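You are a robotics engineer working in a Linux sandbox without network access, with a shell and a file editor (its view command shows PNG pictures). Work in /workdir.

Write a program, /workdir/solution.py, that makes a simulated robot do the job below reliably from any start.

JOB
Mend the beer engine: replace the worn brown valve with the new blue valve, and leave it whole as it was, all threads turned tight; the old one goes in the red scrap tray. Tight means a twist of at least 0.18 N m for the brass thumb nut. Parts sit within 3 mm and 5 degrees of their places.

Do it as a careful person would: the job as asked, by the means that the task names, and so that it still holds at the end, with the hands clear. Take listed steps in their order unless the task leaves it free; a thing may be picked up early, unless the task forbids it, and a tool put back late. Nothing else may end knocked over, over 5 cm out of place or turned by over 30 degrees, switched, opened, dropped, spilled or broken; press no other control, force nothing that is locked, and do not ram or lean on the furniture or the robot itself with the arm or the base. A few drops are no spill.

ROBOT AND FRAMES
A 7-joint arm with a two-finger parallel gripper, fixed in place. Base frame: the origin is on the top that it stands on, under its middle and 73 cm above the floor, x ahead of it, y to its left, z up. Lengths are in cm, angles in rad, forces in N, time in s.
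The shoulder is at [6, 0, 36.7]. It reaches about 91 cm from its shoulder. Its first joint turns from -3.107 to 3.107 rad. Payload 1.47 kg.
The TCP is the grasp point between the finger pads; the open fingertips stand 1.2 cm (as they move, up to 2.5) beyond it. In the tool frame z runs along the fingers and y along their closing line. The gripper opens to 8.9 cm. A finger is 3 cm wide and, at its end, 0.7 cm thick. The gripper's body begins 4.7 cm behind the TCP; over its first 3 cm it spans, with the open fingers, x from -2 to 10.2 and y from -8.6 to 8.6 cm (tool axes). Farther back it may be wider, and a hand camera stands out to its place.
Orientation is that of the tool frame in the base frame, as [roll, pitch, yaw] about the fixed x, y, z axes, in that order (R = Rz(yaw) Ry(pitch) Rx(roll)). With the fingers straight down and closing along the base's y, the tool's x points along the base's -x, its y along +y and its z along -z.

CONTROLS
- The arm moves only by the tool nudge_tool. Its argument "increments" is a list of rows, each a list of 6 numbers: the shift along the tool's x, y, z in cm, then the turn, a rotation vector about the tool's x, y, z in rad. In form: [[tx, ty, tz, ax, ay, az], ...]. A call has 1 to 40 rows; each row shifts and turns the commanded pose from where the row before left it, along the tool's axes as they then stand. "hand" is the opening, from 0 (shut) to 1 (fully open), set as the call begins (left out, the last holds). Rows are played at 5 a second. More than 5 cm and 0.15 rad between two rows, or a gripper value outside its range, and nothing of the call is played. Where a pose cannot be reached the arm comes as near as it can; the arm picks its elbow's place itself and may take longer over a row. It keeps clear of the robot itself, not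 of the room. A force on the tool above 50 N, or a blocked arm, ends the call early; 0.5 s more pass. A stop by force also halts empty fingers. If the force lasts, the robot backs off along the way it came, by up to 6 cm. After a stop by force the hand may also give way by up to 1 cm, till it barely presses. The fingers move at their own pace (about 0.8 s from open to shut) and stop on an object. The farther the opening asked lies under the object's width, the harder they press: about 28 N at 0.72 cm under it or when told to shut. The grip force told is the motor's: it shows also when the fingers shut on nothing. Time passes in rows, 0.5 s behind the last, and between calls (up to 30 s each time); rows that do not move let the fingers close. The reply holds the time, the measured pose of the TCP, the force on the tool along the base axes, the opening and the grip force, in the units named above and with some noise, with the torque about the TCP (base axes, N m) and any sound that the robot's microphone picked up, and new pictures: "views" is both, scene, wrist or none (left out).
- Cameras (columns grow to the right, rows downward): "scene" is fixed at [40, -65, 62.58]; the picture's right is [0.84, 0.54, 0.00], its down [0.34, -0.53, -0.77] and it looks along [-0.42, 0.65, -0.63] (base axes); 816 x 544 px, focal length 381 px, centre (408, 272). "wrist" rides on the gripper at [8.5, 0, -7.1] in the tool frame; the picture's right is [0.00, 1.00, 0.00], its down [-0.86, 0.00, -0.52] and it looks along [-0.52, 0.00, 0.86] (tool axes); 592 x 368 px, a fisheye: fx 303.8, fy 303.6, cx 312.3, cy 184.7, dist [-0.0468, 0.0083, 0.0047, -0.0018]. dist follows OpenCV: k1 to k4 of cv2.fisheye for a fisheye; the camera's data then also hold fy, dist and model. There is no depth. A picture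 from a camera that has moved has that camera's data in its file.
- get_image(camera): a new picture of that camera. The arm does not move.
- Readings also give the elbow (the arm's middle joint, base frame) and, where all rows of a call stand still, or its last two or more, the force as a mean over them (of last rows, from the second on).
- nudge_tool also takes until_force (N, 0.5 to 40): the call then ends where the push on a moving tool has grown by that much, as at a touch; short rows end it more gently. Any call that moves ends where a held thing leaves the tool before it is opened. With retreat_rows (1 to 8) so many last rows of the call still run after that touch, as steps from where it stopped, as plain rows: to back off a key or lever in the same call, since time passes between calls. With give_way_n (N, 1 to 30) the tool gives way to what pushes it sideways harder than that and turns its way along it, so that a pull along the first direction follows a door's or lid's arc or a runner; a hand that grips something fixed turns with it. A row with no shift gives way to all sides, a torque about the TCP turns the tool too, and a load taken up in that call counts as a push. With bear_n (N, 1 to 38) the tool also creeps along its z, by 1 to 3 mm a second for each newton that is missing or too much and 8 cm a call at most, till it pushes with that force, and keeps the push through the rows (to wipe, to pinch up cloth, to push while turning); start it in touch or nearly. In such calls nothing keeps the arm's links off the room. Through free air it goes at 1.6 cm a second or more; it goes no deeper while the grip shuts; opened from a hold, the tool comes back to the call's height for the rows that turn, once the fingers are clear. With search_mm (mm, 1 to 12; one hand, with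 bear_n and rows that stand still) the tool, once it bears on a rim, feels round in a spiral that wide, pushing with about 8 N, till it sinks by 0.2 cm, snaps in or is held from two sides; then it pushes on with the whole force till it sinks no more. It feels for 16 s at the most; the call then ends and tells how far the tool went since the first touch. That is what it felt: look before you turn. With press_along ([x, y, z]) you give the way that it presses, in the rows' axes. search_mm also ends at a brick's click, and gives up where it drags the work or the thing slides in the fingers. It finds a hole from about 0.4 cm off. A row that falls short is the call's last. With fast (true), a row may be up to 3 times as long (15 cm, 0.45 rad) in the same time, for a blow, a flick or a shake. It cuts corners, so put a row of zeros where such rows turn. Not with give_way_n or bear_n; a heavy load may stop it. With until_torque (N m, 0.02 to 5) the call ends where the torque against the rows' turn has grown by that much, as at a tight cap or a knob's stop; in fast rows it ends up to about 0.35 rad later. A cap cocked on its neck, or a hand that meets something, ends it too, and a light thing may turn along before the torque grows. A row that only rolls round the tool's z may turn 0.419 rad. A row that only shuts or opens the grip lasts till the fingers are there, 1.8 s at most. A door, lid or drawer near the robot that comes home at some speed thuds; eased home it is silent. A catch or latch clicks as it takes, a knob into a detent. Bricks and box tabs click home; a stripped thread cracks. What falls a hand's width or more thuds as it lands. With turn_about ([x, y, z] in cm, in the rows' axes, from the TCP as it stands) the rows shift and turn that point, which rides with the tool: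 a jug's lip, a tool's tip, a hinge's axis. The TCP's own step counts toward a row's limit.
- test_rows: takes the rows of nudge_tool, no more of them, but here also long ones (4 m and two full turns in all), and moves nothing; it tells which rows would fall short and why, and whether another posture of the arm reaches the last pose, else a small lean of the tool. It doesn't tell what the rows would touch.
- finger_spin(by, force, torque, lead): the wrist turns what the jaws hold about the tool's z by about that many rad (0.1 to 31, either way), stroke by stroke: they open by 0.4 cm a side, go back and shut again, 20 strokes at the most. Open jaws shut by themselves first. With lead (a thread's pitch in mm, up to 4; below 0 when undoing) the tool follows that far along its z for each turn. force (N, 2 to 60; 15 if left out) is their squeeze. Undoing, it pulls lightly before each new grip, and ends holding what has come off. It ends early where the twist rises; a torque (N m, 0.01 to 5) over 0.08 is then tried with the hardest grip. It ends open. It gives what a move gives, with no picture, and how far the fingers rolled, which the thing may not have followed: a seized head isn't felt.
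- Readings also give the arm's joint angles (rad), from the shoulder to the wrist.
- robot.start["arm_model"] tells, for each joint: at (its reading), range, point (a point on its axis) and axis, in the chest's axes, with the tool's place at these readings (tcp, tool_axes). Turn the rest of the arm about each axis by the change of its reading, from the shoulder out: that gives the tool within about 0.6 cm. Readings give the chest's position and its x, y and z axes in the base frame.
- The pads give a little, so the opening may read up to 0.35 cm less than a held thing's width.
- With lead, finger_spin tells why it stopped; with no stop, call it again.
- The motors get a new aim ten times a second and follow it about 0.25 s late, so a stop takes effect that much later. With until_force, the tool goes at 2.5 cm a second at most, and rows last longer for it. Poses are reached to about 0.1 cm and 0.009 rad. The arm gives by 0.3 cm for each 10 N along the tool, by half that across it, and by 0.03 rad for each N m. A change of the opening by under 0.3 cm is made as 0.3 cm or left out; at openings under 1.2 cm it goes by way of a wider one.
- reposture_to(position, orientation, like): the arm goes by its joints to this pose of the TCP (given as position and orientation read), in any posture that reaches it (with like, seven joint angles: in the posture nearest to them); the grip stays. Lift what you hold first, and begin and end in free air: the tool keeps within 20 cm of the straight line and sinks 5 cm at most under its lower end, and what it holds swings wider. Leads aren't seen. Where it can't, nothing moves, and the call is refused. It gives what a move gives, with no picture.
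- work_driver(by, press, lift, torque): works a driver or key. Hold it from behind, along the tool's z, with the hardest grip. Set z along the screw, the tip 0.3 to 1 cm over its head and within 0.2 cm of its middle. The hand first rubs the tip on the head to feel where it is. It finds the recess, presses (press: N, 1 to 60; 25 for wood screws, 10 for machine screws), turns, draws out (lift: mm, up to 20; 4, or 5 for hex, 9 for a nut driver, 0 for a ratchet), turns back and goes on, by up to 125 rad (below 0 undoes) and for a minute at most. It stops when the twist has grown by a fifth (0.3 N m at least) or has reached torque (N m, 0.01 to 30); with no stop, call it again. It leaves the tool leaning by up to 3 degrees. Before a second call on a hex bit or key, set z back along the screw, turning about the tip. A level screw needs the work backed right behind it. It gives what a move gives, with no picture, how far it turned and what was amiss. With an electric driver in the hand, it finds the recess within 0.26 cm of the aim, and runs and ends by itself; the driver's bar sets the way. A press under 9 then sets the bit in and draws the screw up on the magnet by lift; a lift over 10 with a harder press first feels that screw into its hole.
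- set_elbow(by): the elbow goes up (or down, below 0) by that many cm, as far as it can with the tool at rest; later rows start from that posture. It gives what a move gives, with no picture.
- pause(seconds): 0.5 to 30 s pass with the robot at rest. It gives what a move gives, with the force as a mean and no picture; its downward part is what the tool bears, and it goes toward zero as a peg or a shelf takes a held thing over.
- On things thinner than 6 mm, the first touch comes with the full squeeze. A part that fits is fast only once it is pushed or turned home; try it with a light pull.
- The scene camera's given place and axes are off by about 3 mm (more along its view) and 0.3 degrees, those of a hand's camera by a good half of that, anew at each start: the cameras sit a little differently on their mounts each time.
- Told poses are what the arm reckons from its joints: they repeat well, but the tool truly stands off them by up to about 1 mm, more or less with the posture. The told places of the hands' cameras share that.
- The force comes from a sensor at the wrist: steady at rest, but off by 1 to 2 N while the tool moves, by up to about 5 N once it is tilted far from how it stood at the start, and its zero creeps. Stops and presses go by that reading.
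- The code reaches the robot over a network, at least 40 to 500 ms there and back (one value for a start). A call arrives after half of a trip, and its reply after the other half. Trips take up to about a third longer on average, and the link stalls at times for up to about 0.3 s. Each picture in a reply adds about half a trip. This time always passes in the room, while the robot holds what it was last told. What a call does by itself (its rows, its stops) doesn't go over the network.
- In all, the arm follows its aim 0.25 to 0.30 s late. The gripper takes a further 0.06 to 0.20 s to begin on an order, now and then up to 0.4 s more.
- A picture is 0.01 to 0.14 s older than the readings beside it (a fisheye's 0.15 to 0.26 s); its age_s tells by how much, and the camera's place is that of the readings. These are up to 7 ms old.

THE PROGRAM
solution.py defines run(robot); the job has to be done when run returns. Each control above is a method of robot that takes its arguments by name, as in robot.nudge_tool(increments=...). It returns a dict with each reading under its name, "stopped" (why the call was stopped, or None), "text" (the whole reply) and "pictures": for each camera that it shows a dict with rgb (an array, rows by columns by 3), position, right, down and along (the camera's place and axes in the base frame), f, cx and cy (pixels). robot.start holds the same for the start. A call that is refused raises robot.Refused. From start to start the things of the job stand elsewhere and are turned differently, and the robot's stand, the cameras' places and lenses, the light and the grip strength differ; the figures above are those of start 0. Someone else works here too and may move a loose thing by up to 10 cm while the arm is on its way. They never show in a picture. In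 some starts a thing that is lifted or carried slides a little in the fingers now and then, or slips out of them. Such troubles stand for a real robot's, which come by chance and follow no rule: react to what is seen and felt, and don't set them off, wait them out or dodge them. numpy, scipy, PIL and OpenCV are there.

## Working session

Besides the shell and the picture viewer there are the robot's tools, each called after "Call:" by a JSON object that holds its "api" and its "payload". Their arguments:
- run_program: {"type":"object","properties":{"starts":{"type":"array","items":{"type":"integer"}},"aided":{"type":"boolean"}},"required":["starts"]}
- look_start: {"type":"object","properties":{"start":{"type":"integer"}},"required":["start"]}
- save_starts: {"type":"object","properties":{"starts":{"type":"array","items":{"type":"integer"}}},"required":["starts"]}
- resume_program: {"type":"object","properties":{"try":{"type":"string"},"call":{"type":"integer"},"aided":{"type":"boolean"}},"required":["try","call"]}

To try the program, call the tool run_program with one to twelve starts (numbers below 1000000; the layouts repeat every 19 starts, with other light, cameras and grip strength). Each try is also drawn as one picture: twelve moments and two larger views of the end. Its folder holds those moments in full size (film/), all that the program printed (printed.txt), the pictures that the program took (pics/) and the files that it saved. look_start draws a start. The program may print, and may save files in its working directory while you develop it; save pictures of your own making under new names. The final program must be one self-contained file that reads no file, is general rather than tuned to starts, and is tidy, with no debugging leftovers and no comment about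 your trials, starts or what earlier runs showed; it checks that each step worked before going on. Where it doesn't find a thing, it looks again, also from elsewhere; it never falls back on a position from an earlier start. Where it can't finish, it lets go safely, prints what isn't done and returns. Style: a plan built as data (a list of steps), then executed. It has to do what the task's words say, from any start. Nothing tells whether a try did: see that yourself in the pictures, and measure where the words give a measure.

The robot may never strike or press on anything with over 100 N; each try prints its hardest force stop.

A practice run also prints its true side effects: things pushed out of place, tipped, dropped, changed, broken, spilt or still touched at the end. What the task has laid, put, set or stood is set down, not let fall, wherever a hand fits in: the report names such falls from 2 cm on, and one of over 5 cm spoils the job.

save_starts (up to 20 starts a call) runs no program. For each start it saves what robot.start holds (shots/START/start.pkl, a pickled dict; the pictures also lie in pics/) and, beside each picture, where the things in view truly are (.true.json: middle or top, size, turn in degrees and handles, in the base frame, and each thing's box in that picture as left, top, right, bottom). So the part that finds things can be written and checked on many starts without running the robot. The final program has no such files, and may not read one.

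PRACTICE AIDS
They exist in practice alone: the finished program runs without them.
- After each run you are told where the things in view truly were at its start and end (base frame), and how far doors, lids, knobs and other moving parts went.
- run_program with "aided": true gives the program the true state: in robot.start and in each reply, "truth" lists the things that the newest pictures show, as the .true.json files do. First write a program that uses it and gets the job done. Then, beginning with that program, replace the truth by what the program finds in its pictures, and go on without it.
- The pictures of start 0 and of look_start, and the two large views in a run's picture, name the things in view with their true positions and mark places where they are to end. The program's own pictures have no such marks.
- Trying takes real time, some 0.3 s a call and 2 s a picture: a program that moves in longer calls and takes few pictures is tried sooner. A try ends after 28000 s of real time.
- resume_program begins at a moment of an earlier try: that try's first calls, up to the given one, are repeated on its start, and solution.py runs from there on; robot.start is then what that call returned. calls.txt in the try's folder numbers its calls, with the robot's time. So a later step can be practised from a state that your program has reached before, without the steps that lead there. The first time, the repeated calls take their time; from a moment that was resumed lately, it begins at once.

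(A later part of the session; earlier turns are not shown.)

```bash
cd /workdir && wc -l src/*.py && cat build.py && cat src/head.py src/dev.py src/parts.py
```

```text
  160 src/arm.py
  117 src/bench.py
   38 src/dev.py
  161 src/fit.py
   66 src/head.py
  623 src/job.py
   40 src/parts.py
  109 src/view.py
 1314 total
import sys,re
dev='final' not in sys.argv
parts=['head']+(['dev'] if dev else [])+['parts','view','fit','bench','arm','job']
s=''.join(open(f'/workdir/src/{p}.py').read() for p in parts)
if not dev: s=''.join(l for l in s.splitlines(True) if not l.rstrip().endswith('#D'))
s=re.sub(r'\n{4,}','\n\n\n',s)
compile(s,'s','exec'); open('/workdir/solution.py','w').write(s); print(len(s.splitlines()),'lines')
"""Mend the beer engine: take it apart, change the valve, and build it up again.

Lengths are in cm, angles in rad, forces in N. Places are in the robot's base frame, whose z = 0 is
the bench top. The engine's own frame has its origin under the barrel and x along the tie rods.
"""
from dataclasses import dataclass, replace

import cv2
import numpy as np
from scipy import ndimage
from scipy.optimize import least_squares
from scipy.spatial import KDTree
from scipy.spatial.transform import Rotation

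UP = np.array([0.0, 0.0, 1.0])

ROD_X = 4.6                     # the tie rods stand this far from the engine's middle
ROD_TOP = 12.8
NUT_TOP = 12.9
PITCH = 0.1                     # of the tie rods' thread
LEAFLET_WIDTH = 42.0
LEAFLET_LEAN = 0.44             # it leans back by at least this much
SHOULDER = np.array([6.0, 0.0, 0.0])
STAND = (-20.0, 14.0, 13.5, 10.0)   # the robot's own stand: least x, greatest x, half width, top


class Trouble(Exception):
    """A step that cannot be finished."""


def wrap(angle):
    return (angle + np.pi) % (2 * np.pi) - np.pi


def heading(angle):
    """Level unit vector(s) at this angle from the x axis."""
    return np.stack([np.cos(angle), np.sin(angle), np.zeros_like(angle, dtype=float)], -1)


def bearing(vector):
    return float(np.arctan2(vector[1], vector[0]))


def turn(vector):
    return Rotation.from_rotvec(vector).as_matrix()


def unit(vectors):
    return vectors / np.maximum(np.linalg.norm(vectors, axis=-1, keepdims=True), 1e-9)


def at_height(place, z):
    return np.array([place[0], place[1], z], float)


def apart(a, b):
    """Level distance between two places."""
    return float(np.hypot(a[0] - b[0], a[1] - b[1]))


def lattice(centre, half, step, z=0.0):
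    """A level square grid of points, indexed [x, y]."""
    ticks = np.arange(-round(half / step), round(half / step) + 1) * step
    x, y = np.meshgrid(centre[0] + ticks, centre[1] + ticks, indexing="ij")
    return np.stack([x, y, np.full_like(x, z)], -1)


import pickle, time
STATE = {'n': 0, 'clock': 0, 'truth': [], 'last': None}
def fmt(a):
    if isinstance(a, (list, tuple)): return '(' + ' '.join(fmt(x) for x in a) + ')'
    if isinstance(a, np.ndarray): return '[' + ' '.join('%.2f' % x if abs(x) > 0.02 or x == 0 else '%.3f' % x for x in a.ravel()) + ']'
    if isinstance(a, float): return '%.2f' % a
    return str(a)
def note(*a):
    with open('log.txt', 'a') as f: f.write('%d %.0fs ' % (STATE['n'], STATE['clock']) + ' '.join(fmt(x) for x in a) + '\n')
NAMES = {'near nut': 'brass thumb nut', 'far nut': 'brass thumb nut', 'barrel': 'clear barrel', 'old valve': 'worn brown valve', 'new valve': 'blue valve', 'tray': 'red scrap tray'}
def true_thing(name, near):
    ts = [t for t in STATE['truth'] if t['name'] == NAMES.get(name, name)]
    return min(ts, key=lambda t: np.linalg.norm(np.array(t['centre']) - near[:3])) if ts else None
def truth(name, pose):
    t = true_thing(name, pose)
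    return 'T(%.2f %.2f z%.1f t%s y%s)' % (t['centre'][0] - pose[0], t['centre'][1] - pose[1], t['foot_top_z'][0], t.get('tilt'), t['yaw']) if t else ''
def truth_in_hand(name):
    r = STATE['last']; p = np.array(r['position']); t = true_thing(name, p)
    if not t: return ''
    R = Rotation.from_euler('xyz', r['orientation']).as_matrix()
    return 'H' + fmt((np.array([*t['centre'][:2], t['foot_top_z'][0]]) - p) @ R) + 't%s' % t.get('tilt')
class Logged:
    def __init__(s, robot):
        s.r = robot; s.start = robot.start; s.Refused = robot.Refused; STATE['truth'] = robot.start.get('truth', []); STATE['last'] = robot.start; s.prev = {}
    def __getattr__(s, name):
        def call(**k):
            r = getattr(s.r, name)(**k); STATE['n'] += 1
            if 'position' in r: STATE['last'] = r; STATE['clock'] = r['clock']
            if r.get('truth'):
                STATE['truth'] = r['truth']
            d = {x: y for x, y in r.items() if x != 'pictures'}; d['call'] = (name, k); d['n'] = STATE['n']
            with open('log.pkl', 'ab') as f: pickle.dump(d, f)
            for l in r['text'].split('\n'):
                if 'heard' in l or 'reach' in l or (r.get('stopped') and l.startswith('stopped') and not any(u in k for u in ('until_force', 'until_torque'))): note('!!', l[:150])
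            return r
        return call


# ---------------------------------------------------------------- the parts

@dataclass(frozen=True)
class Kind:
    """What a part is like. Heights count from its foot."""
    height: float
    radius: float               # of its footprint
    width: float = 0.0          # between the jaws
    grip: float = 0.0           # height of the TCP when it is held
    opening: float = 0.0        # of the jaws on the way to it
    squeeze: float = 0.0        # opening asked for in holding it
    home: float = 0.0           # height of its foot in the engine
    rings: tuple = ()           # round edges seen from above: (x, radius, z)
    skirts: tuple = ()          # round edges seen on the near side only: (radius, z)
    flanks: tuple = ()          # upright cylinders: (radius, from z, to z)
    slab: tuple = ()            # a rectangular face: (half length, half width, z)
    paint: tuple = ()           # a coloured band on top: (colour, radius, z)


NUT = Kind(1.5, 1.4, 2.77, 2.85, 3.8, 0.0, 11.4, rings=((0, 1.36, 1.5), (0, 0.33, 1.5)), paint=("brass", 0.85, 1.5))
PLATE = Kind(2.4, 2.8, 5.6, 2.5, 7.0, 0.0, 10.2, slab=(6.0, 2.8, 1.2), skirts=((1.27, 1.2),),
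             rings=((0, 1.27, 2.4), (0, 0.67, 2.4), (ROD_X, 0.38, 1.2), (-ROD_X, 0.38, 1.2)))
PISTON = Kind(11.5, 2.35, 1.2, 10.0, 3.2, 0.0, 2.9, rings=((0, 0.55, 11.5), (0, 2.35, 2.6)), flanks=((0.6, 4.0, 11.2),))
BARREL = Kind(8.0, 2.8, 5.6, 6.8, 7.2, 5.0, 2.2, rings=((0, 2.8, 8.0), (0, 2.4, 8.0)), flanks=((2.8, 1.0, 7.5),))
VALVE = dict(height=2.4, radius=1.2, width=2.36, grip=3.5, opening=3.6, squeeze=0.0, home=2.0,
             rings=((0, 1.19, 2.4), (0, 0.74, 2.4)), flanks=((1.19, 0.9, 2.3),))
OLD_VALVE = Kind(**VALVE, paint=("brown", 0.96, 2.4))
NEW_VALVE = Kind(**VALVE, paint=("blue", 0.96, 2.4))
TRAY = Kind(2.8, 5.0, slab=(6.0, 5.0, 2.8), paint=("red", 3.0, 1.5))
TRAY_FLOOR = 0.4


@dataclass
class Thing:
    """A loose thing and where it was last known to stand; `pose` is None while it is in the hand."""
    name: str
    kind: Kind
    pose: np.ndarray = None
```

```bash
cd /workdir && cat src/arm.py
```

```text
# ---------------------------------------------------------------- the arm

FULL_OPENING = 8.89
PAD_MIDDLE = 1.5                # the pads bear this far beyond the TCP
WRIST_SWING = 2.6               # the camera's side may point this far off straight outward


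def tool_axes(yaw, lean=0.0):
    """Fingers down with the camera's side toward `yaw`; a lean tips the wrist toward that side."""
    x, z = np.cos(lean) * heading(yaw) - np.sin(lean) * UP, -np.sin(lean) * heading(yaw) - np.cos(lean) * UP
    return np.column_stack([x, np.cross(z, x), z])


def outward(place):
    return bearing(place - SHOULDER)


def within_reach(place, yaw, lean):
    """Whether the wrist stays clear of the arm's own shoulder and of the end of its roll."""
    wrist = place - 24.7 * tool_axes(yaw, lean)[:, 2]
    return 23.0 < apart(wrist, SHOULDER) < 66.0 and abs(wrap(yaw - outward(wrist))) < WRIST_SWING


def hand_blocks(opening):
    """The hand as blocks that reach back along the tool: (least x, greatest x, half width, foremost z)."""
    tip, jaw = np.interp(opening, [2.8, 5.6, 8.9], [2.53, 2.2, 1.2]), opening / 2
    return [(-1.5, 1.5, jaw + 1.2, tip), (-1.7, 1.7, jaw + 2.9, tip - 2.6), (-2.0, 2.0, 6.0 + 0.3 * opening, -2.3),
            (-2.0, 3.8, 5.3, -4.3), (-5.6, 0.0, 1.9, -8.0), (3.7, 8.5, 1.5, -8.8), (7.0, 10.9, 1.5, -6.4),
            (-5.0, 5.0, 5.0, -12.0)]


def footprint(kind, front):
    """The block that a held part fills, as far as `front` along the tool."""
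    length = kind.slab[0] if kind.slab else kind.radius
    return -length, length, kind.radius, front


def clearance(points, place, axes, blocks):
    """The least gap between blocks that ride with the tool and the points of things round it."""
    points = points[np.abs(points[:, :2] - place[:2]).max(1) < 17]
    if not len(points):
        return 5.0
    x, y, z = ((points - place) @ axes).T[..., None]
    x0, x1, width, front = np.array(blocks).T
    return float(np.maximum(np.maximum(x0 - x, x - x1), np.maximum(np.abs(y) - width, z - front)).min())


class Arm:
    """Moves the tool between poses. Rows carry on from the commanded pose, so that is kept as the aim."""

    def __init__(self, robot):
        self.robot, self.reading = robot, robot.start
        self.opening = self.width
        self.mount = np.zeros(6)
        self.aim, self.aim_axes = self.place, self.axes

    place = property(lambda self: np.array(self.reading["position"], float))
    axes = property(lambda self: Rotation.from_euler("xyz", self.reading["orientation"]).as_matrix())
    yaw = property(lambda self: bearing(self.aim_axes[:, 0]))
    lean = property(lambda self: float(np.arcsin(-self.aim_axes[2, 0])))
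    width = property(lambda self: self.reading["width"])
    force = property(lambda self: np.array(self.reading.get("mean force", self.reading["wrist_force"]), float))
    twist = property(lambda self: self.reading["ft_torque"][2])

    def follow(self, path, rest=0, **options):
        """Plays a path of (place, axes). False if a force, a twist or the arm's reach cut it short."""
        path = path + [path[-1] if path else (self.aim, self.aim_axes)] * rest
        while path:
            rows, place, axes = [], self.aim, self.aim_axes
            for next_place, next_axes in path[:40]:
                rows.append([*(axes.T @ (next_place - place)), *Rotation.from_matrix(axes.T @ next_axes).as_rotvec()])
                place, axes = next_place, next_axes
            self.reading = self.robot.nudge_tool(increments=np.array(rows).tolist(), **options)
            if self.reading["stopped"] or "out of reach" in self.reading["text"]:
                self.aim, self.aim_axes = self.place, self.axes
                return False
            self.aim, self.aim_axes, path = place, axes, path[40:]
        return True

    def line(self, place, axes=None, step=3.0, rest=0, **options):
        spin = Rotation.from_matrix(self.aim_axes.T @ (self.aim_axes if axes is None else axes)).as_rotvec()
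        count = int(max(np.linalg.norm(place - self.aim) / step, np.linalg.norm(spin) / 0.14)) + 1
        return self.follow([(self.aim + (place - self.aim) * s, self.aim_axes @ turn(spin * s))
                            for s in np.arange(1, count + 1) / count], rest, **options)

    def to_height(self, z, step=3.0, **options):
        """Straight up or down. False if it was stopped on the way."""
        aim, axes = self.aim, self.aim_axes
        arrived = self.line(at_height(aim, z), step=step, **options)
        if not arrived and self.reading["stopped"]:
            self.aim, self.aim_axes = at_height(aim, self.place[2]), axes
        return arrived

    def swing(self, yaw, place):
        """How far the tool turns to come to a yaw at a place without passing the end of the wrist's roll."""
        roll = self.reading["joint angles"][6]
        now = wrap(self.yaw - outward(self.aim) + roll) - roll
        return wrap(yaw - outward(place)) - now + wrap(outward(place) - outward(self.aim))

    def arc(self, place, yaw, lean):
        """The path round the arm's base from the aim to a pose."""
        start = np.array([apart(self.aim, SHOULDER), outward(self.aim), self.aim[2], self.yaw, self.lean])
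        change = np.array([apart(place, SHOULDER) - start[0], wrap(outward(place) - start[1]), place[2] - start[2],
                           self.swing(yaw, place), lean - start[4]])
        length = np.linalg.norm([change[0], change[1] * max(start[0], start[0] + change[0]), change[2]])
        count = int(max(length / 3.0, np.hypot(*change[3:]) / 0.13)) + 1
        steps = start + change * np.arange(1, count + 1)[:, None] / count
        return [(SHOULDER + r * heading(azimuth) + z * UP, tool_axes(spin, tip)) for r, azimuth, z, spin, tip in steps]

    def roll(self, angle, rise=0.0, step=0.41, **options):
        """Turns the upright tool about its own axis, anticlockwise from above."""
        aim, yaw, count = self.aim, self.yaw, int(abs(angle) / step) + 1
        arrived = self.follow([(aim + rise * s * UP, tool_axes(yaw + angle * s))
                               for s in np.arange(1, count + 1) / count], **options)
        if not arrived:
            self.aim, self.aim_axes = at_height(aim, self.place[2]), tool_axes(self.yaw)
        return arrived

    def settle(self, place, axes=None, within=0.025):
        """Goes to a pose and works off what the joints' friction leaves over."""
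        axes = self.aim_axes if axes is None else axes
        if not self.line(place, axes, rest=1):
            return False
        for _ in range(4):
            miss, tilt = place - self.place, Rotation.from_matrix(axes @ self.axes.T)
            if np.linalg.norm(miss) < within and tilt.magnitude() < within / 8:
                break
            if not self.line(self.aim + miss, tilt.as_matrix() @ self.aim_axes, rest=1):
                return False
        self.aim, self.aim_axes = place, axes
        return True

    def jaws(self, opening):
        """Opens or shuts the fingers and waits until they stand."""
        self.opening = opening
        self.follow([], 1, hand=min(opening / FULL_OPENING, 1.0))
        for _ in range(4):
            before = self.width
            if abs(before - opening) < 0.2 or self.reading["grasp_force"] > 10:
                break
            self.follow([], 1)
            if abs(self.width - before) < 0.05:
                break

    def straighten_elbow(self):
        """Brings an elbow that has wandered sideways back over the line from shoulder to tool."""
        joints = self.reading["joint angles"]
        if abs(joints[2]) > 0.25 and apart(self.aim, SHOULDER) > 24:
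            azimuth = outward(self.aim)
            like = [azimuth, joints[1], 0.0, joints[3], 0.0, joints[5], float(wrap(azimuth - self.yaw))]
            orientation = Rotation.from_matrix(self.aim_axes).as_euler("xyz").tolist()
            try:
                self.reading = self.robot.reposture_to(position=self.aim.tolist(), orientation=orientation, like=like)
            except self.robot.Refused:
                pass

    def look(self):
        return View(self.robot.get_image(camera="wrist")["pictures"]["wrist"], self.mount)
```

```bash
cd /workdir && cat src/job.py
```

```text
# ---------------------------------------------------------------- the job

SEEN = 0.42                     # a likeness above this counts as the thing
TIGHT = 0.28                    # N m to which the nuts are done up
STROKE = 2.3                    # a nut is turned from this far on one side of outward to as far on the other
YAWS = np.arange(-18, 18) * np.pi / 18
LEANS = (0.0, 0.12, 0.2, 0.3)
PROBES = [np.zeros(3)] + [radius * heading(2 * np.pi * k / count)
                          for radius, count in ((0.08, 6), (0.16, 12), (0.25, 16)) for k in range(count)]


class Dropped(Trouble):
    """The part has left the fingers."""


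@dataclass
class Hold:
    """A thing in the hand: where its foot is and how it lies, in the tool's axes."""
    thing: Thing
    foot: np.ndarray
    axes: np.ndarray
    seen: np.ndarray = None     # where the picture put the foot when the fingers had just shut


class Job:
    def __init__(self, robot):
        self.robot, self.arm = robot, Arm(robot)
        self.frame = self.bench = self.hold = None
        self.things = {}
        self.homes = {}
        self.rebuilding = False

    # ---- getting about

    def obstacles(self, *but):
        standing = [placed(top_points(thing.kind), thing.pose) for thing in self.things.values()
                    if thing.pose is not None and not any(thing is other for other in but)]
        return np.concatenate([self.bench.fixtures] + standing)

    def travel(self, place, yaw, lean=0.0, opening=None):
        """Up, across and over a place, as low as is clear for the hand and what it holds; never below the place."""
        arm = self.arm
        blocks = hand_blocks(max(arm.width, opening or 0))
        if self.hold:
            blocks.append(footprint(self.hold.thing.kind, self.hold.foot[2] + 0.5))
        points, path = self.obstacles(), [(arm.aim, arm.aim_axes)] + arm.arc(place, yaw, lean)
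        least = max(place[2], blocks[-1][3] + 1.5 if self.hold else 5.0)
        z = next((z for z in np.arange(least, 36, 1.0)
                  if all(clearance(points, at_height(p, z), axes, blocks) > 1.4 for p, axes in path)), 36.0)
        if min(apart(p, SHOULDER) for p, _ in path) < 25:
            z = max(z, 19.0)
        if arm.aim[2] < z - 0.1:
            self.rise(z)
        if not self.hold:
            arm.straighten_elbow()
        options = {} if opening is None else {"hand": opening / FULL_OPENING}
        if not arm.follow(arm.arc(at_height(place, z), yaw, lean), **options):
            raise Trouble("the arm cannot get across")
        self.check_hold()

    def rise(self, z):
        if not self.arm.to_height(z, 1.5 if self.hold else 3.0):
            raise Trouble("the arm cannot rise")
        self.check_hold()

    def sink(self, z):
        """Down through what should be free air; False if something is in the way."""
        return self.arm.to_height(z, 1.0, until_force=4)

    def view_from(self, place, yaw):
        if self.bench:
            self.travel(place, yaw)
        if not self.arm.follow(self.arm.arc(place, yaw, 0.0), 2):
            raise Trouble("the arm cannot get to a viewpoint")
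        return self.arm.look()

    # ---- finding the engine and its surroundings

    def find_engine(self):
        arm = self.arm
        height = max(arm.aim[2], 34.0)
        self.rise(height)
        start, views = arm.aim, [View(picture) for picture in self.robot.start["pictures"].values()]
        for swing in (None, -2.4, -1.2, 0.0, 1.2, 2.4):
            if swing is not None:
                views.append(self.view_from(start, outward(start) + swing))
            for place, yaw in engine_guesses(views, SHOULDER, 62):
                facing = np.clip(wrap(bearing(start - place) - outward(start)), -WRIST_SWING, WRIST_SWING)
                views.append(self.view_from(start, outward(start) + facing))
                if self.sight_nuts(views[-1], place, 0.3):
                    return
        raise Trouble("the engine is not to be seen")

    def sight_nuts(self, view, near, least):
        """Sets the engine's frame from a view if that shows two nuts the right way apart near a place."""
        place, yaw = engine_guesses([view], near, 12, 1)[0]
        nuts = [locate(view, NUT, pose_at(place + side * ROD_X * heading(yaw), NUT.home), 1.0) for side in (-1, 1)]
        note('sight', place, yaw, [(n[0][:2], n[1]) for n in nuts])  #D
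        if min(score for _, score in nuts) < least or abs(apart(nuts[0][0], nuts[1][0]) - 2 * ROD_X) > 0.5:
            return False
        self.set_frame(nuts[0][0], nuts[1][0])
        return True

    def set_frame(self, one, other):
        near, far = sorted((one[:2], other[:2]), key=lambda place: apart(place, SHOULDER))
        self.frame = pose_at((near + far) / 2, 0, bearing(far - near))
        self.homes = {"near nut": near, "far nut": far}

    def measure_engine(self):
        """Looks at the nuts from all round, which tells both where they are and how the camera sits."""
        arm = self.arm
        self.view_from(at_height(self.frame, arm.aim[2]), self.frame[3])
        arm.straighten_elbow()
        if not self.sight_nuts(self.view_from(at_height(self.frame, 27), self.frame[3]), self.frame, SEEN):
            raise Trouble("the engine is not where it was seen")
        centre, straight = at_height(self.frame, 0), outward(self.frame)
        close = [self.view_from(centre + 18.5 * UP, straight + swing) for swing in (2.2, 1.1, 0.0, -1.1, -2.2)]
        self.rise(32.0)
        self.views = [self.view_from(centre + 32 * UP, self.frame[3] + swing) for swing in (-np.pi / 2, np.pi / 2, 0.0)]
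        for _ in range(2):
            arm.mount, nuts = calibrate(close, self.views, list(self.homes.values()))
            self.set_frame(*nuts)
        self.views += close
        note('mount', arm.mount, 'frame', self.frame)  #D

    def survey_bench(self):
        self.things = {name: Thing(name, kind, pose_at(self.homes.get(name, self.frame), kind.home, self.frame[3]))
                       for name, kind in (("near nut", NUT), ("far nut", NUT), ("top plate", PLATE), ("piston", PISTON),
                                          ("barrel", BARREL), ("old valve", OLD_VALVE))}
        along = heading(self.frame[3])
        beyond = min(26.0, 62 - apart(self.frame, SHOULDER))
        self.views.append(self.view_from(at_height(self.frame, 32) + beyond * along, self.frame[3]))
        self.bench = Bench(self.frame, self.views)
        for name, kind in (("new valve", NEW_VALVE), ("tray", TRAY)):
            self.things[name] = Thing(name, kind)
            self.seek(self.things[name], self.frame, 45, self.views)
        note('leaflet', self.bench.leaflet, [(t.name, t.pose) for t in self.things.values()][-2:])  #D

    def seek(self, thing, near, half, views=()):
        """Finds a thing that stands on the bench: in the views at hand, else in new ones from all round."""
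        def best_of(some):
            found = [sighting for view in some for sighting in
                     (sightings(view, thing.kind, near, half) if thing.kind.paint
                      else [locate_turned(view, thing.kind, pose_at(near, 0), half)])]
            others = [other.pose for other in self.things.values()
                      if other is not thing and other.kind is thing.kind and other.pose is not None]
            return max(((pose, score) for pose, score in found
                        if not self.bench.behind_leaflet(self.bench.local(pose[:3]))
                        and all(apart(pose, other) > 2 for other in others)),
                       key=lambda sighting: sighting[1], default=(None, 0.0))

        thing.pose, (pose, score) = None, best_of(views)
        x, y, _ = self.bench.local(at_height(near, 0))
        for ahead, swing in ((4, 0.0), (0, 1.5), (0, -1.5), (14, 0.0), (-8, 0.0), (14, 1.5), (-8, -1.5)):
            if score > 0.62:
                break
            place = placed(np.array([x + ahead, np.clip(y, -6, 6), 27.0]), self.frame)
            place += heading(outward(place)) * max(25 - apart(place, SHOULDER), 0)
            pose, score = max((pose, score), best_of([self.view_from(place, outward(place) + swing)]),
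                              key=lambda sighting: sighting[1])
        note('seek', thing.name, pose, score)  #D
        if score < 0.52:
            raise Trouble(f"the {thing.name} is not to be seen standing on the bench")
        thing.pose = pose

    # ---- choosing grips and places

    def in_engine(self, thing):
        return thing.pose[2] > 1.0

    def engine_yaw(self, kind):
        """Along the tie rods; for a valve a little off, so that the camera sees past the rod."""
        return self.frame[3] + (0.24 if kind in (OLD_VALVE, NEW_VALVE) else 0.0)

    @staticmethod
    def grip_place(kind, pose, yaw, lean):
        pads = pose[:3] + (kind.grip - PAD_MIDDLE + 1.5 * np.sin(lean)) * UP
        return pads - PAD_MIDDLE * tool_axes(yaw, lean)[:, 2]

    def best_grip(self, kind, pose, points, yaws, leans=(0.0,)):
        """(cost, yaw, lean) of the grip with most room and least turn and lean; the cost is endless if there is none."""
        best = (np.inf, 0.0, 0.0)
        for lean in leans:
            for yaw in yaws:
                place = self.grip_place(kind, pose, yaw, lean)
                if within_reach(place, yaw, lean):
                    gap = clearance(points, place, tool_axes(yaw, lean), hand_blocks(kind.opening)) - 2 * lean
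                    if gap > 0.4:
                        cost = 4 * max(2.0 - gap, 0) ** 2 + 2 * abs(wrap(yaw - self.frame[3])) + 100 * lean
                        best = min(best, (cost, yaw, lean))
        return best

    def choose_grip(self, thing):
        kind = thing.kind
        if self.in_engine(thing):
            return self.engine_yaw(kind), 0.0
        yaws = thing.pose[3] + np.array([0, np.pi]) if kind.slab else self.frame[3] + YAWS
        cost, yaw, lean = self.best_grip(kind, thing.pose, self.obstacles(thing), yaws, LEANS)
        if cost == np.inf:
            raise Trouble(f"there is no room to grip the {thing.name}")
        return yaw, lean

    def choose_parking(self, thing, lean=0.0):
        """A pose on the bench for a part that leaves room for the bigger parts and for the grips still to come."""
        things, frame = self.things, self.frame
        valve, tray = things["new valve"], things["tray"]
        grips = [(kind, pose_at(frame, kind.home), self.engine_yaw(kind), 0.0) for kind in (BARREL, OLD_VALVE)]
        fixed = np.concatenate([self.bench.fixtures, placed(top_points(TRAY), tray.pose)])
        if valve.pose is not None and not self.in_engine(valve):
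            for pose in (valve.pose, pose_at(tray.pose, TRAY_FLOOR)):
                grips.append((NEW_VALVE, pose, *self.best_grip(NEW_VALVE, pose, fixed, frame[3] + YAWS, LEANS)[1:]))
        waiting = [] if thing is valve or self.rebuilding else [
            part for part in (things["top plate"], things["barrel"], things["piston"])
            if part.pose is not None and self.in_engine(part)]
        gone = [things["near nut"], things["far nut"], things["top plate"]]
        gone = [part for part in gone if part.pose is not None and self.in_engine(part)]
        reserved = []
        for part in waiting:
            pose = self.free_pose(part.kind, np.concatenate([self.obstacles(*gone)] + reserved), grips, 0.0)
            if pose is not None:
                reserved.append(placed(top_points(part.kind), pose))
                grips.append((part.kind, pose, pose[3], 0.0))
        for extra, ahead in ((reserved, grips), ([], grips[:len(grips) - len(reserved)])):
            pose = self.free_pose(thing.kind, np.concatenate([self.obstacles()] + extra), ahead, lean)
            if pose is not None:
                note('park', thing.name, self.bench.local(pose[:3]), wrap(pose[3] - frame[3]), len(extra))  #D
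                return pose
        raise Trouble(f"there is no room on the bench for the {thing.name}")

    def free_pose(self, kind, points, grips, lean):
        """The handiest pose on bare bench that keeps a part and the hand off `points`, and the part out of `grips`."""
        bench, tops = self.bench, top_points(kind)
        hands = [(self.grip_place(other, pose, yaw, tip), tool_axes(yaw, tip), hand_blocks(other.opening))
                 for other, pose, yaw, tip in grips]
        places = placed(lattice([0, 0], 42, 0.7).reshape(-1, 3), self.frame)
        reach = np.linalg.norm(places - SHOULDER, axis=1)
        room = np.minimum(bench.room_at(places), KDTree(points[:, :2]).query(places[:, :2])[0] - 0.4) - kind.radius
        costs = (0.2 * np.linalg.norm(places - self.frame[:3], axis=1) + np.maximum(30 - reach, 0)
                 + np.maximum(reach - 56, 0) + 1.5 * np.maximum(3.0 - room, 0))
        costs[(room < 0.8) | (reach < 25) | (reach > 66)] = np.inf
        least, best = np.inf, None
        for k in np.argsort(costs):
            if costs[k] + 1.0 >= least:
                break
            nearby = points[np.abs(points[:, :2] - places[k, :2]).max(1) < 17]
            for yaw in self.frame[3] + np.array([0, 1, -1, 2, -2, 3, -3, 4, -4]) * np.pi / 6:
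                pose = pose_at(places[k], 0, yaw)
                own = placed(tops, pose)
                if costs[k] + 2 * abs(yaw - self.frame[3]) >= least or bench.room_at(own).min() < 0.8:
                    continue
                cost = costs[k] + self.best_grip(kind, pose, nearby, [yaw])[0]
                if cost >= least or (lean and self.best_grip(kind, pose, nearby, [yaw], [lean])[0] == np.inf):
                    continue
                gap = min(clearance(nearby, places[k], tool_axes(yaw), [footprint(kind, 9.0)]),
                          *(clearance(own, *hand) for hand in hands))
                cost += 2 * max(2.5 - gap, 0)
                if gap > 1.0 and cost < least:
                    least, best = cost, pose
        return best

    # ---- taking hold and letting go

    def close_in(self, thing, yaw, lean):
        """Brings the open fingers round a thing. False if it is not there any more."""
        arm, kind = self.arm, thing.kind
        axes = tool_axes(yaw, lean)
        top = thing.pose[2] + kind.height
        if self.in_engine(thing) and kind in (PLATE, NUT):
            top = max(top, PISTON.home + PISTON.height - 1.0)
        self.travel(at_height(self.grip_place(kind, thing.pose, yaw, lean), top + 4.0), yaw, lean, kind.opening)
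        for z, half in ((top + 4.0, 1.5), (None, 0.5)):
            place = self.grip_place(kind, thing.pose, yaw, lean)
            place = place if z is None else at_height(place, z)
            if not (arm.line(at_height(place, arm.aim[2]), axes) and self.sink(place[2]) and arm.settle(place, axes, 0.05)):
                return False
            pose, score = locate(arm.look(), kind, thing.pose, half)
            note('see', thing.name, pose, score, 'moved', (pose - thing.pose)[:2], truth(thing.name, pose))  #D
            if score < (SEEN if z else 0.25):
                return False
            if z or apart(pose, thing.pose) > 0.25:
                thing.pose = pose
                if kind.slab:
                    yaw = pose[3] + np.pi * round((yaw - pose[3]) / np.pi)
                    axes = tool_axes(yaw, lean)
        return arm.settle(self.grip_place(kind, thing.pose, yaw, lean), axes)

    def reach_for(self, thing):
        for _ in range(5):
            if self.close_in(thing, *self.choose_grip(thing)):
                return
            self.rise(max(self.arm.aim[2], 19.0))
            if not self.in_engine(thing):
                self.seek(thing, thing.pose, 13)
        raise Trouble(f"the fingers cannot get round the {thing.name}")

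    def grip(self, thing):
        """Shuts the fingers on a thing that stands between them."""
        arm, kind = self.arm, thing.kind
        arm.jaws(kind.squeeze)
        return abs(arm.width - kind.width) < 0.3 and arm.reading["grasp_force"] > 5

    def register(self, thing):
        """Notes how a thing that has just been gripped lies in the hand."""
        arm = self.arm
        foot = (thing.pose[:3] - arm.place) @ arm.axes
        foot[1] = 0.0
        yaw = bearing(arm.axes[:, 0])
        self.hold = Hold(thing, foot, arm.axes.T @ turn([0, 0, yaw]))
        thing.pose = None
        self.hold.seen = self.foot_seen(0.3)[0]
        note('hold', thing.name, foot, 'seen', self.hold.seen, 'w', arm.width, truth_in_hand(thing.name))  #D

    def take(self, thing):
        for _ in range(3):
            self.reach_for(thing)
            if self.grip(thing):
                return self.register(thing)
            self.arm.jaws(thing.kind.opening)
        raise Trouble(f"the {thing.name} cannot be gripped")

    def held_pose(self):
        arm, hold = self.arm, self.hold
        axes = arm.axes @ hold.axes
        return np.array([*(arm.place + arm.axes @ hold.foot), bearing(axes[:, 0]), -axes[1, 2], axes[0, 2]])

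    def foot_seen(self, play):
        """Where the picture shows the held thing's foot, in the tool's axes, and its likeness."""
        arm, kind = self.arm, self.hold.thing.kind
        view, pose = arm.look(), self.held_pose()
        shifts = np.arange(-play, 0.3, 0.04)[:, None] * UP
        pose[:3] += shifts[likeness(view, kind, pose, shifts).argmax()]
        pose = refine(view, kind, pose, [0.1, 0.1, 0.2, 0, 0, 0])
        return (pose[:3] - arm.place) @ arm.axes, float(likeness(view, kind, pose)[0])

    def check_hold(self):
        if self.hold and self.arm.width < self.hold.thing.kind.width - 0.35:
            thing, self.hold = self.hold.thing, None
            raise Dropped(f"the {thing.name} slipped out of the fingers")

    def track_hold(self):
        """Looks whether the held thing has slid in the fingers, and allows for it."""
        self.check_hold()
        hold = self.hold
        seen, score = self.foot_seen(3.0)
        slid = seen - hold.seen
        note('track', hold.thing.name, 'slid', slid, score, truth_in_hand(hold.thing.name))  #D
        if score > 0.25 and np.linalg.norm(slid) > 0.1:
            hold.foot, hold.seen = hold.foot + slid * [abs(slid[0]) > 0.08, 0, 1], seen

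    def tool_for(self, place, z, axes):
        """Where the TCP is when the held thing's foot is at a place and height."""
        return at_height(place, z) - axes @ self.hold.foot

    def let_go(self, pose):
        thing = self.hold.thing
        self.arm.jaws(thing.kind.opening)
        self.hold, thing.pose = None, pose
        self.rise(max(pose[2] + thing.kind.height + 4.0, self.arm.aim[2] + 1.0))

    def set_down(self, pose, lean=0.0):
        """Stands the held thing on the level surface at a pose."""
        arm, thing, axes = self.arm, self.hold.thing, tool_axes(pose[3], lean)
        self.travel(self.tool_for(pose, pose[2] + 2.5, axes), pose[3], lean)
        free = self.sink(self.tool_for(pose, pose[2] + 2.5, axes)[2])
        arm.follow([], 1)
        self.track_hold()
        level = self.tool_for(pose, pose[2], axes)[2]
        if free:
            free = self.sink(level + 0.5)
        if free:
            free = arm.to_height(level - 1.2, 0.12, until_force=2.5)
        stands = self.held_pose()
        note('down', thing.name, stands, free, arm.force, truth(thing.name, stands))  #D
        self.check_hold()
        if stands[2] > pose[2] + 0.6:
            self.track_hold()
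            stands = self.held_pose()
        if free or stands[2] > pose[2] + 0.6:
            raise Trouble(f"the {thing.name} does not come to stand where it should")
        self.let_go(pose_at(stands, pose[2], stands[3]))

    def park(self, lean=0.0):
        self.set_down(self.choose_parking(self.hold.thing, lean), lean)

    # ---- taking apart

    def unscrew(self, name):
        arm, nut = self.arm, self.things[name]
        self.reach_for(nut)
        self.homes[name] = nut.pose[:2].copy()
        for stroke in range(16):
            arm.roll(arm.swing(outward(arm.aim) - STROKE, arm.aim), rest=2)
            slack = arm.force
            if not self.grip(nut):
                raise Trouble(f"the {name} cannot be gripped")
            gripped = arm.force - slack  #D
            lift = PITCH * STROKE / np.pi
            if stroke == 0:
                arm.roll(0.6, step=0.1)
                note('break', arm.twist)  #D
            arm.roll(arm.swing(outward(arm.aim) + STROKE, arm.aim), lift)
            nut.pose[2] += lift
            note('stroke', stroke, gripped, arm.force - slack, arm.twist, arm.place, arm.width, truth(name, nut.pose))  #D
            if stroke >= 5 and not self.tug(slack):
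                self.register(nut)
                self.draw_out(ROD_TOP + 0.5)
                return self.park()
            arm.jaws(NUT.opening)
        raise Trouble(f"the {name} does not come off")

    def tug(self, slack):
        """Pulls lightly at the gripped nut; True if the thread holds it."""
        arm, z = self.arm, self.arm.aim[2]
        arm.to_height(z + 0.2, rest=3)
        pull = slack[2] - arm.force[2]
        arm.to_height(z)
        note('tug', pull)  #D
        return pull > 2.8

    def draw_out(self, z, force=10):
        """Lifts the held part until its foot is at a height, stopping if it catches."""
        if not self.arm.to_height(z + self.hold.foot[2], 0.5, until_force=force):
            raise Trouble(f"the {self.hold.thing.name} is caught")
        self.check_hold()

    def remove(self, name):
        thing = self.things[name]
        self.take(thing)
        self.draw_out({PLATE: PISTON.home + PISTON.height, PISTON: PLATE.home, BARREL: 3.0}[thing.kind] + 0.7)
        self.park()

    def scrap(self, name):
        valve, tray = self.things[name], self.things["tray"]
        self.take(valve)
        self.draw_out(3.6, 38)
        self.rise(ROD_TOP + 5.5)
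        self.seek(tray, tray.pose, 14)
        points, best = self.obstacles(), (np.inf,)
        yaws = tray.pose[3] + np.arange(8) * np.pi / 4
        for offset in lattice([0, 0], 3, 1.0, TRAY_FLOOR).reshape(-1, 3):
            pose = pose_at(placed(offset, tray.pose), TRAY_FLOOR)
            cost, yaw, lean = self.best_grip(OLD_VALVE, pose, points, yaws, LEANS)
            best = min(best, (cost + np.hypot(*offset[:2]), *pose[:2], yaw, lean))
        if best[0] == np.inf:
            raise Trouble("the hand cannot get into the tray")
        self.set_down(pose_at(best[1:3], TRAY_FLOOR, best[3]), best[4])

    # ---- putting together

    def fetch(self, thing):
        """Takes a part from the bench with the tool upright, moving it to where that can be done first."""
        self.rebuilding = True
        for _ in range(3):
            self.take(thing)
            if abs(self.arm.lean) < 0.05:
                return
            self.park(self.arm.lean)
        raise Trouble(f"the {thing.name} cannot be taken upright")

    def bring_over(self, place, z, yaw):
        axes = tool_axes(yaw)
        self.travel(self.tool_for(place, z + 1.5, axes), yaw)
        self.arm.settle(self.arm.aim, axes, 0.06)
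        self.track_hold()

    def enter(self, place, rim, through, yaw, force=5):
        """Lowers the held part from over `rim` until its foot is under `through`, trying all round if it stands on the rim."""
        arm, axes = self.arm, tool_axes(yaw)
        for probe in PROBES:
            above = self.tool_for(at_height(place, 0) + probe, rim + 0.25, axes)
            if arm.aim[2] > above[2] + 0.5:
                arm.line(at_height(above, arm.aim[2]))
                self.sink(above[2])
            arm.to_height(above[2])
            arm.settle(above, axes)
            miss = self.held_pose()[:2] - place[:2]  #D
            arm.to_height(self.tool_for(place, through - 0.25, axes)[2], 0.1, until_force=force)
            self.check_hold()
            note('enter', self.hold.thing.name, probe[:2], miss, self.held_pose(), arm.force, arm.reading['stopped'] is not None, truth(self.hold.thing.name, self.held_pose()))  #D
            if self.held_pose()[2] < through:
                return
            self.track_hold()
            if self.held_pose()[2] < through:
                return
        raise Trouble(f"the {self.hold.thing.name} does not go in")

    def seat(self, force):
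        """Lowers the entered part until it stands, and checks that it is home."""
        arm, kind = self.arm, self.hold.thing.kind
        for _ in range(3):
            home = arm.place[2] - self.held_pose()[2] + kind.home
            if arm.aim[2] < home + 0.5 or arm.to_height(home + 0.4, 0.5, until_force=force):
                arm.to_height(home - 0.1 - 0.04 * force, 0.1, until_force=force)
            note('seat', self.held_pose(), arm.force, truth(self.hold.thing.name, self.held_pose()))  #D
            if abs(self.held_pose()[2] - kind.home) > 0.15:
                self.track_hold()
            if self.held_pose()[2] < kind.home + 0.2:
                return
            force = min(2 * force, 35)
        raise Trouble(f"the {self.hold.thing.name} does not go home")

    def release_seated(self):
        thing = self.hold.thing
        self.arm.to_height(self.arm.place[2] + 0.02)
        self.let_go(pose_at(self.held_pose(), thing.kind.home, self.frame[3]))
        self.arm.follow([], 2)
        pose, score = locate(self.arm.look(), thing.kind, thing.pose, 0.6)
        note('seated', thing.name, pose - self.frame, score, truth(thing.name, pose))  #D
        if score > SEEN and apart(pose, self.frame) > 0.3:
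            raise Trouble(f"the {thing.name} does not sit right")
        if score > SEEN:
            thing.pose = pose

    def fit_valve(self, name):
        self.fetch(self.things[name])
        yaw = self.engine_yaw(NEW_VALVE)
        self.bring_over(self.frame, 2.9, yaw)
        self.enter(self.frame, 2.9, 2.7, yaw, 6)
        self.seat(18)
        self.release_seated()

    def fit_barrel(self, name):
        self.fetch(self.things[name])
        self.bring_over(self.frame, 4.4, self.frame[3])
        self.enter(self.frame, 2.9, 2.42, self.frame[3], 6)
        self.seat(4)
        self.release_seated()

    def fit_piston(self, name):
        barrel = self.things["barrel"].pose
        self.fetch(self.things[name])
        self.bring_over(barrel, PLATE.home, self.frame[3])
        self.enter(barrel, PLATE.home, PLATE.home - 0.8, self.frame[3], 3)
        self.seat(5)
        self.release_seated()

    def fit_plate(self, name):
        piston, top = self.things["piston"].pose, PISTON.home + PISTON.height
        self.fetch(self.things[name])
        self.bring_over(piston, top, self.frame[3])
        self.enter(piston, top, top - 0.8, self.frame[3], 4)
        self.enter(self.frame, ROD_TOP, ROD_TOP - 0.7, self.frame[3], 5)
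        self.seat(6)
        self.release_seated()

    def run_on(self, name):
        """Sets a nut on its rod and turns it down until it meets the plate."""
        arm, nut, rod = self.arm, self.things[name], self.homes[name]
        self.fetch(nut)
        yaw = outward(at_height(rod, 0)) + STROKE
        self.bring_over(rod, ROD_TOP, yaw)
        self.enter(rod, ROD_TOP, 12.4, yaw, 4)
        arm.to_height(self.tool_for(rod, 11.6, arm.aim_axes)[2], 0.06, until_force=3)
        nut.pose, self.hold = pose_at(rod, self.held_pose()[2]), None
        note('rests', nut.pose, arm.force, truth(name, nut.pose))  #D
        drop = PITCH * STROKE / np.pi
        for stroke in range(16):
            turned = arm.roll(arm.swing(outward(arm.aim) - STROKE, arm.aim), -drop, 0.3, until_torque=0.1)
            note('on', stroke, turned, arm.force, arm.twist, arm.place, wrap(arm.yaw - outward(arm.aim)), truth(name, nut.pose), arm.reading['stopped'])  #D
            arm.jaws(NUT.opening)
            if not turned:
                break
            nut.pose[2] = max(nut.pose[2] - drop, NUT.home)
            arm.roll(arm.swing(outward(arm.aim) + STROKE, arm.aim))
            arm.settle(self.grip_place(NUT, nut.pose, 0, 0), within=0.04)
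            self.grip(nut)
        nut.pose[2] = NUT.home
        self.rise(NUT_TOP + 4.5)

    def tighten(self, name):
        arm, nut = self.arm, self.things[name]
        self.reach_for(nut)
        arm.follow([], 2)
        slack = arm.twist
        self.grip(nut)
        note('tight0', slack, arm.twist, arm.yaw)  #D
        for k in range(25):
            arm.roll(-0.04, rest=1)
            note('tight', k, arm.twist - slack, bearing(arm.axes[:, 0]), arm.width, truth(name, nut.pose))  #D
            if arm.twist - slack > TIGHT:
                break
        arm.jaws(NUT.opening)
        self.rise(NUT_TOP + 4.5)

    def withdraw(self):
        self.rise(max(self.arm.aim[2], 28.0))


PLAN = [
    ("find_engine",),
    ("measure_engine",),
    ("survey_bench",),
    ("unscrew", "near nut"),
    ("unscrew", "far nut"),
    ("remove", "top plate"),
    ("remove", "piston"),
    ("remove", "barrel"),
    ("scrap", "old valve"),
    ("fit_valve", "new valve"),
    ("fit_barrel", "barrel"),
    ("fit_piston", "piston"),
    ("fit_plate", "top plate"),
    ("run_on", "far nut"),
    ("run_on", "near nut"),
    ("tighten", "near nut"),
    ("tighten", "far nut"),
    ("withdraw",),
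]


def run(robot):
    robot = Logged(robot)  #D
    job = Job(robot)
    for index, (action, *names) in enumerate(PLAN):
        try:
            note('==', action, *names)  #D
            getattr(job, action)(*names)
        except Trouble as trouble:
            note('TROUBLE', trouble); robot.get_image(camera='wrist'); robot.get_image(camera='scene')  #D
            print(f"Stopped: {trouble}. Not done:", "; ".join(" ".join(step) for step in PLAN[index:]))
            return
    print("The beer engine is mended.")
```

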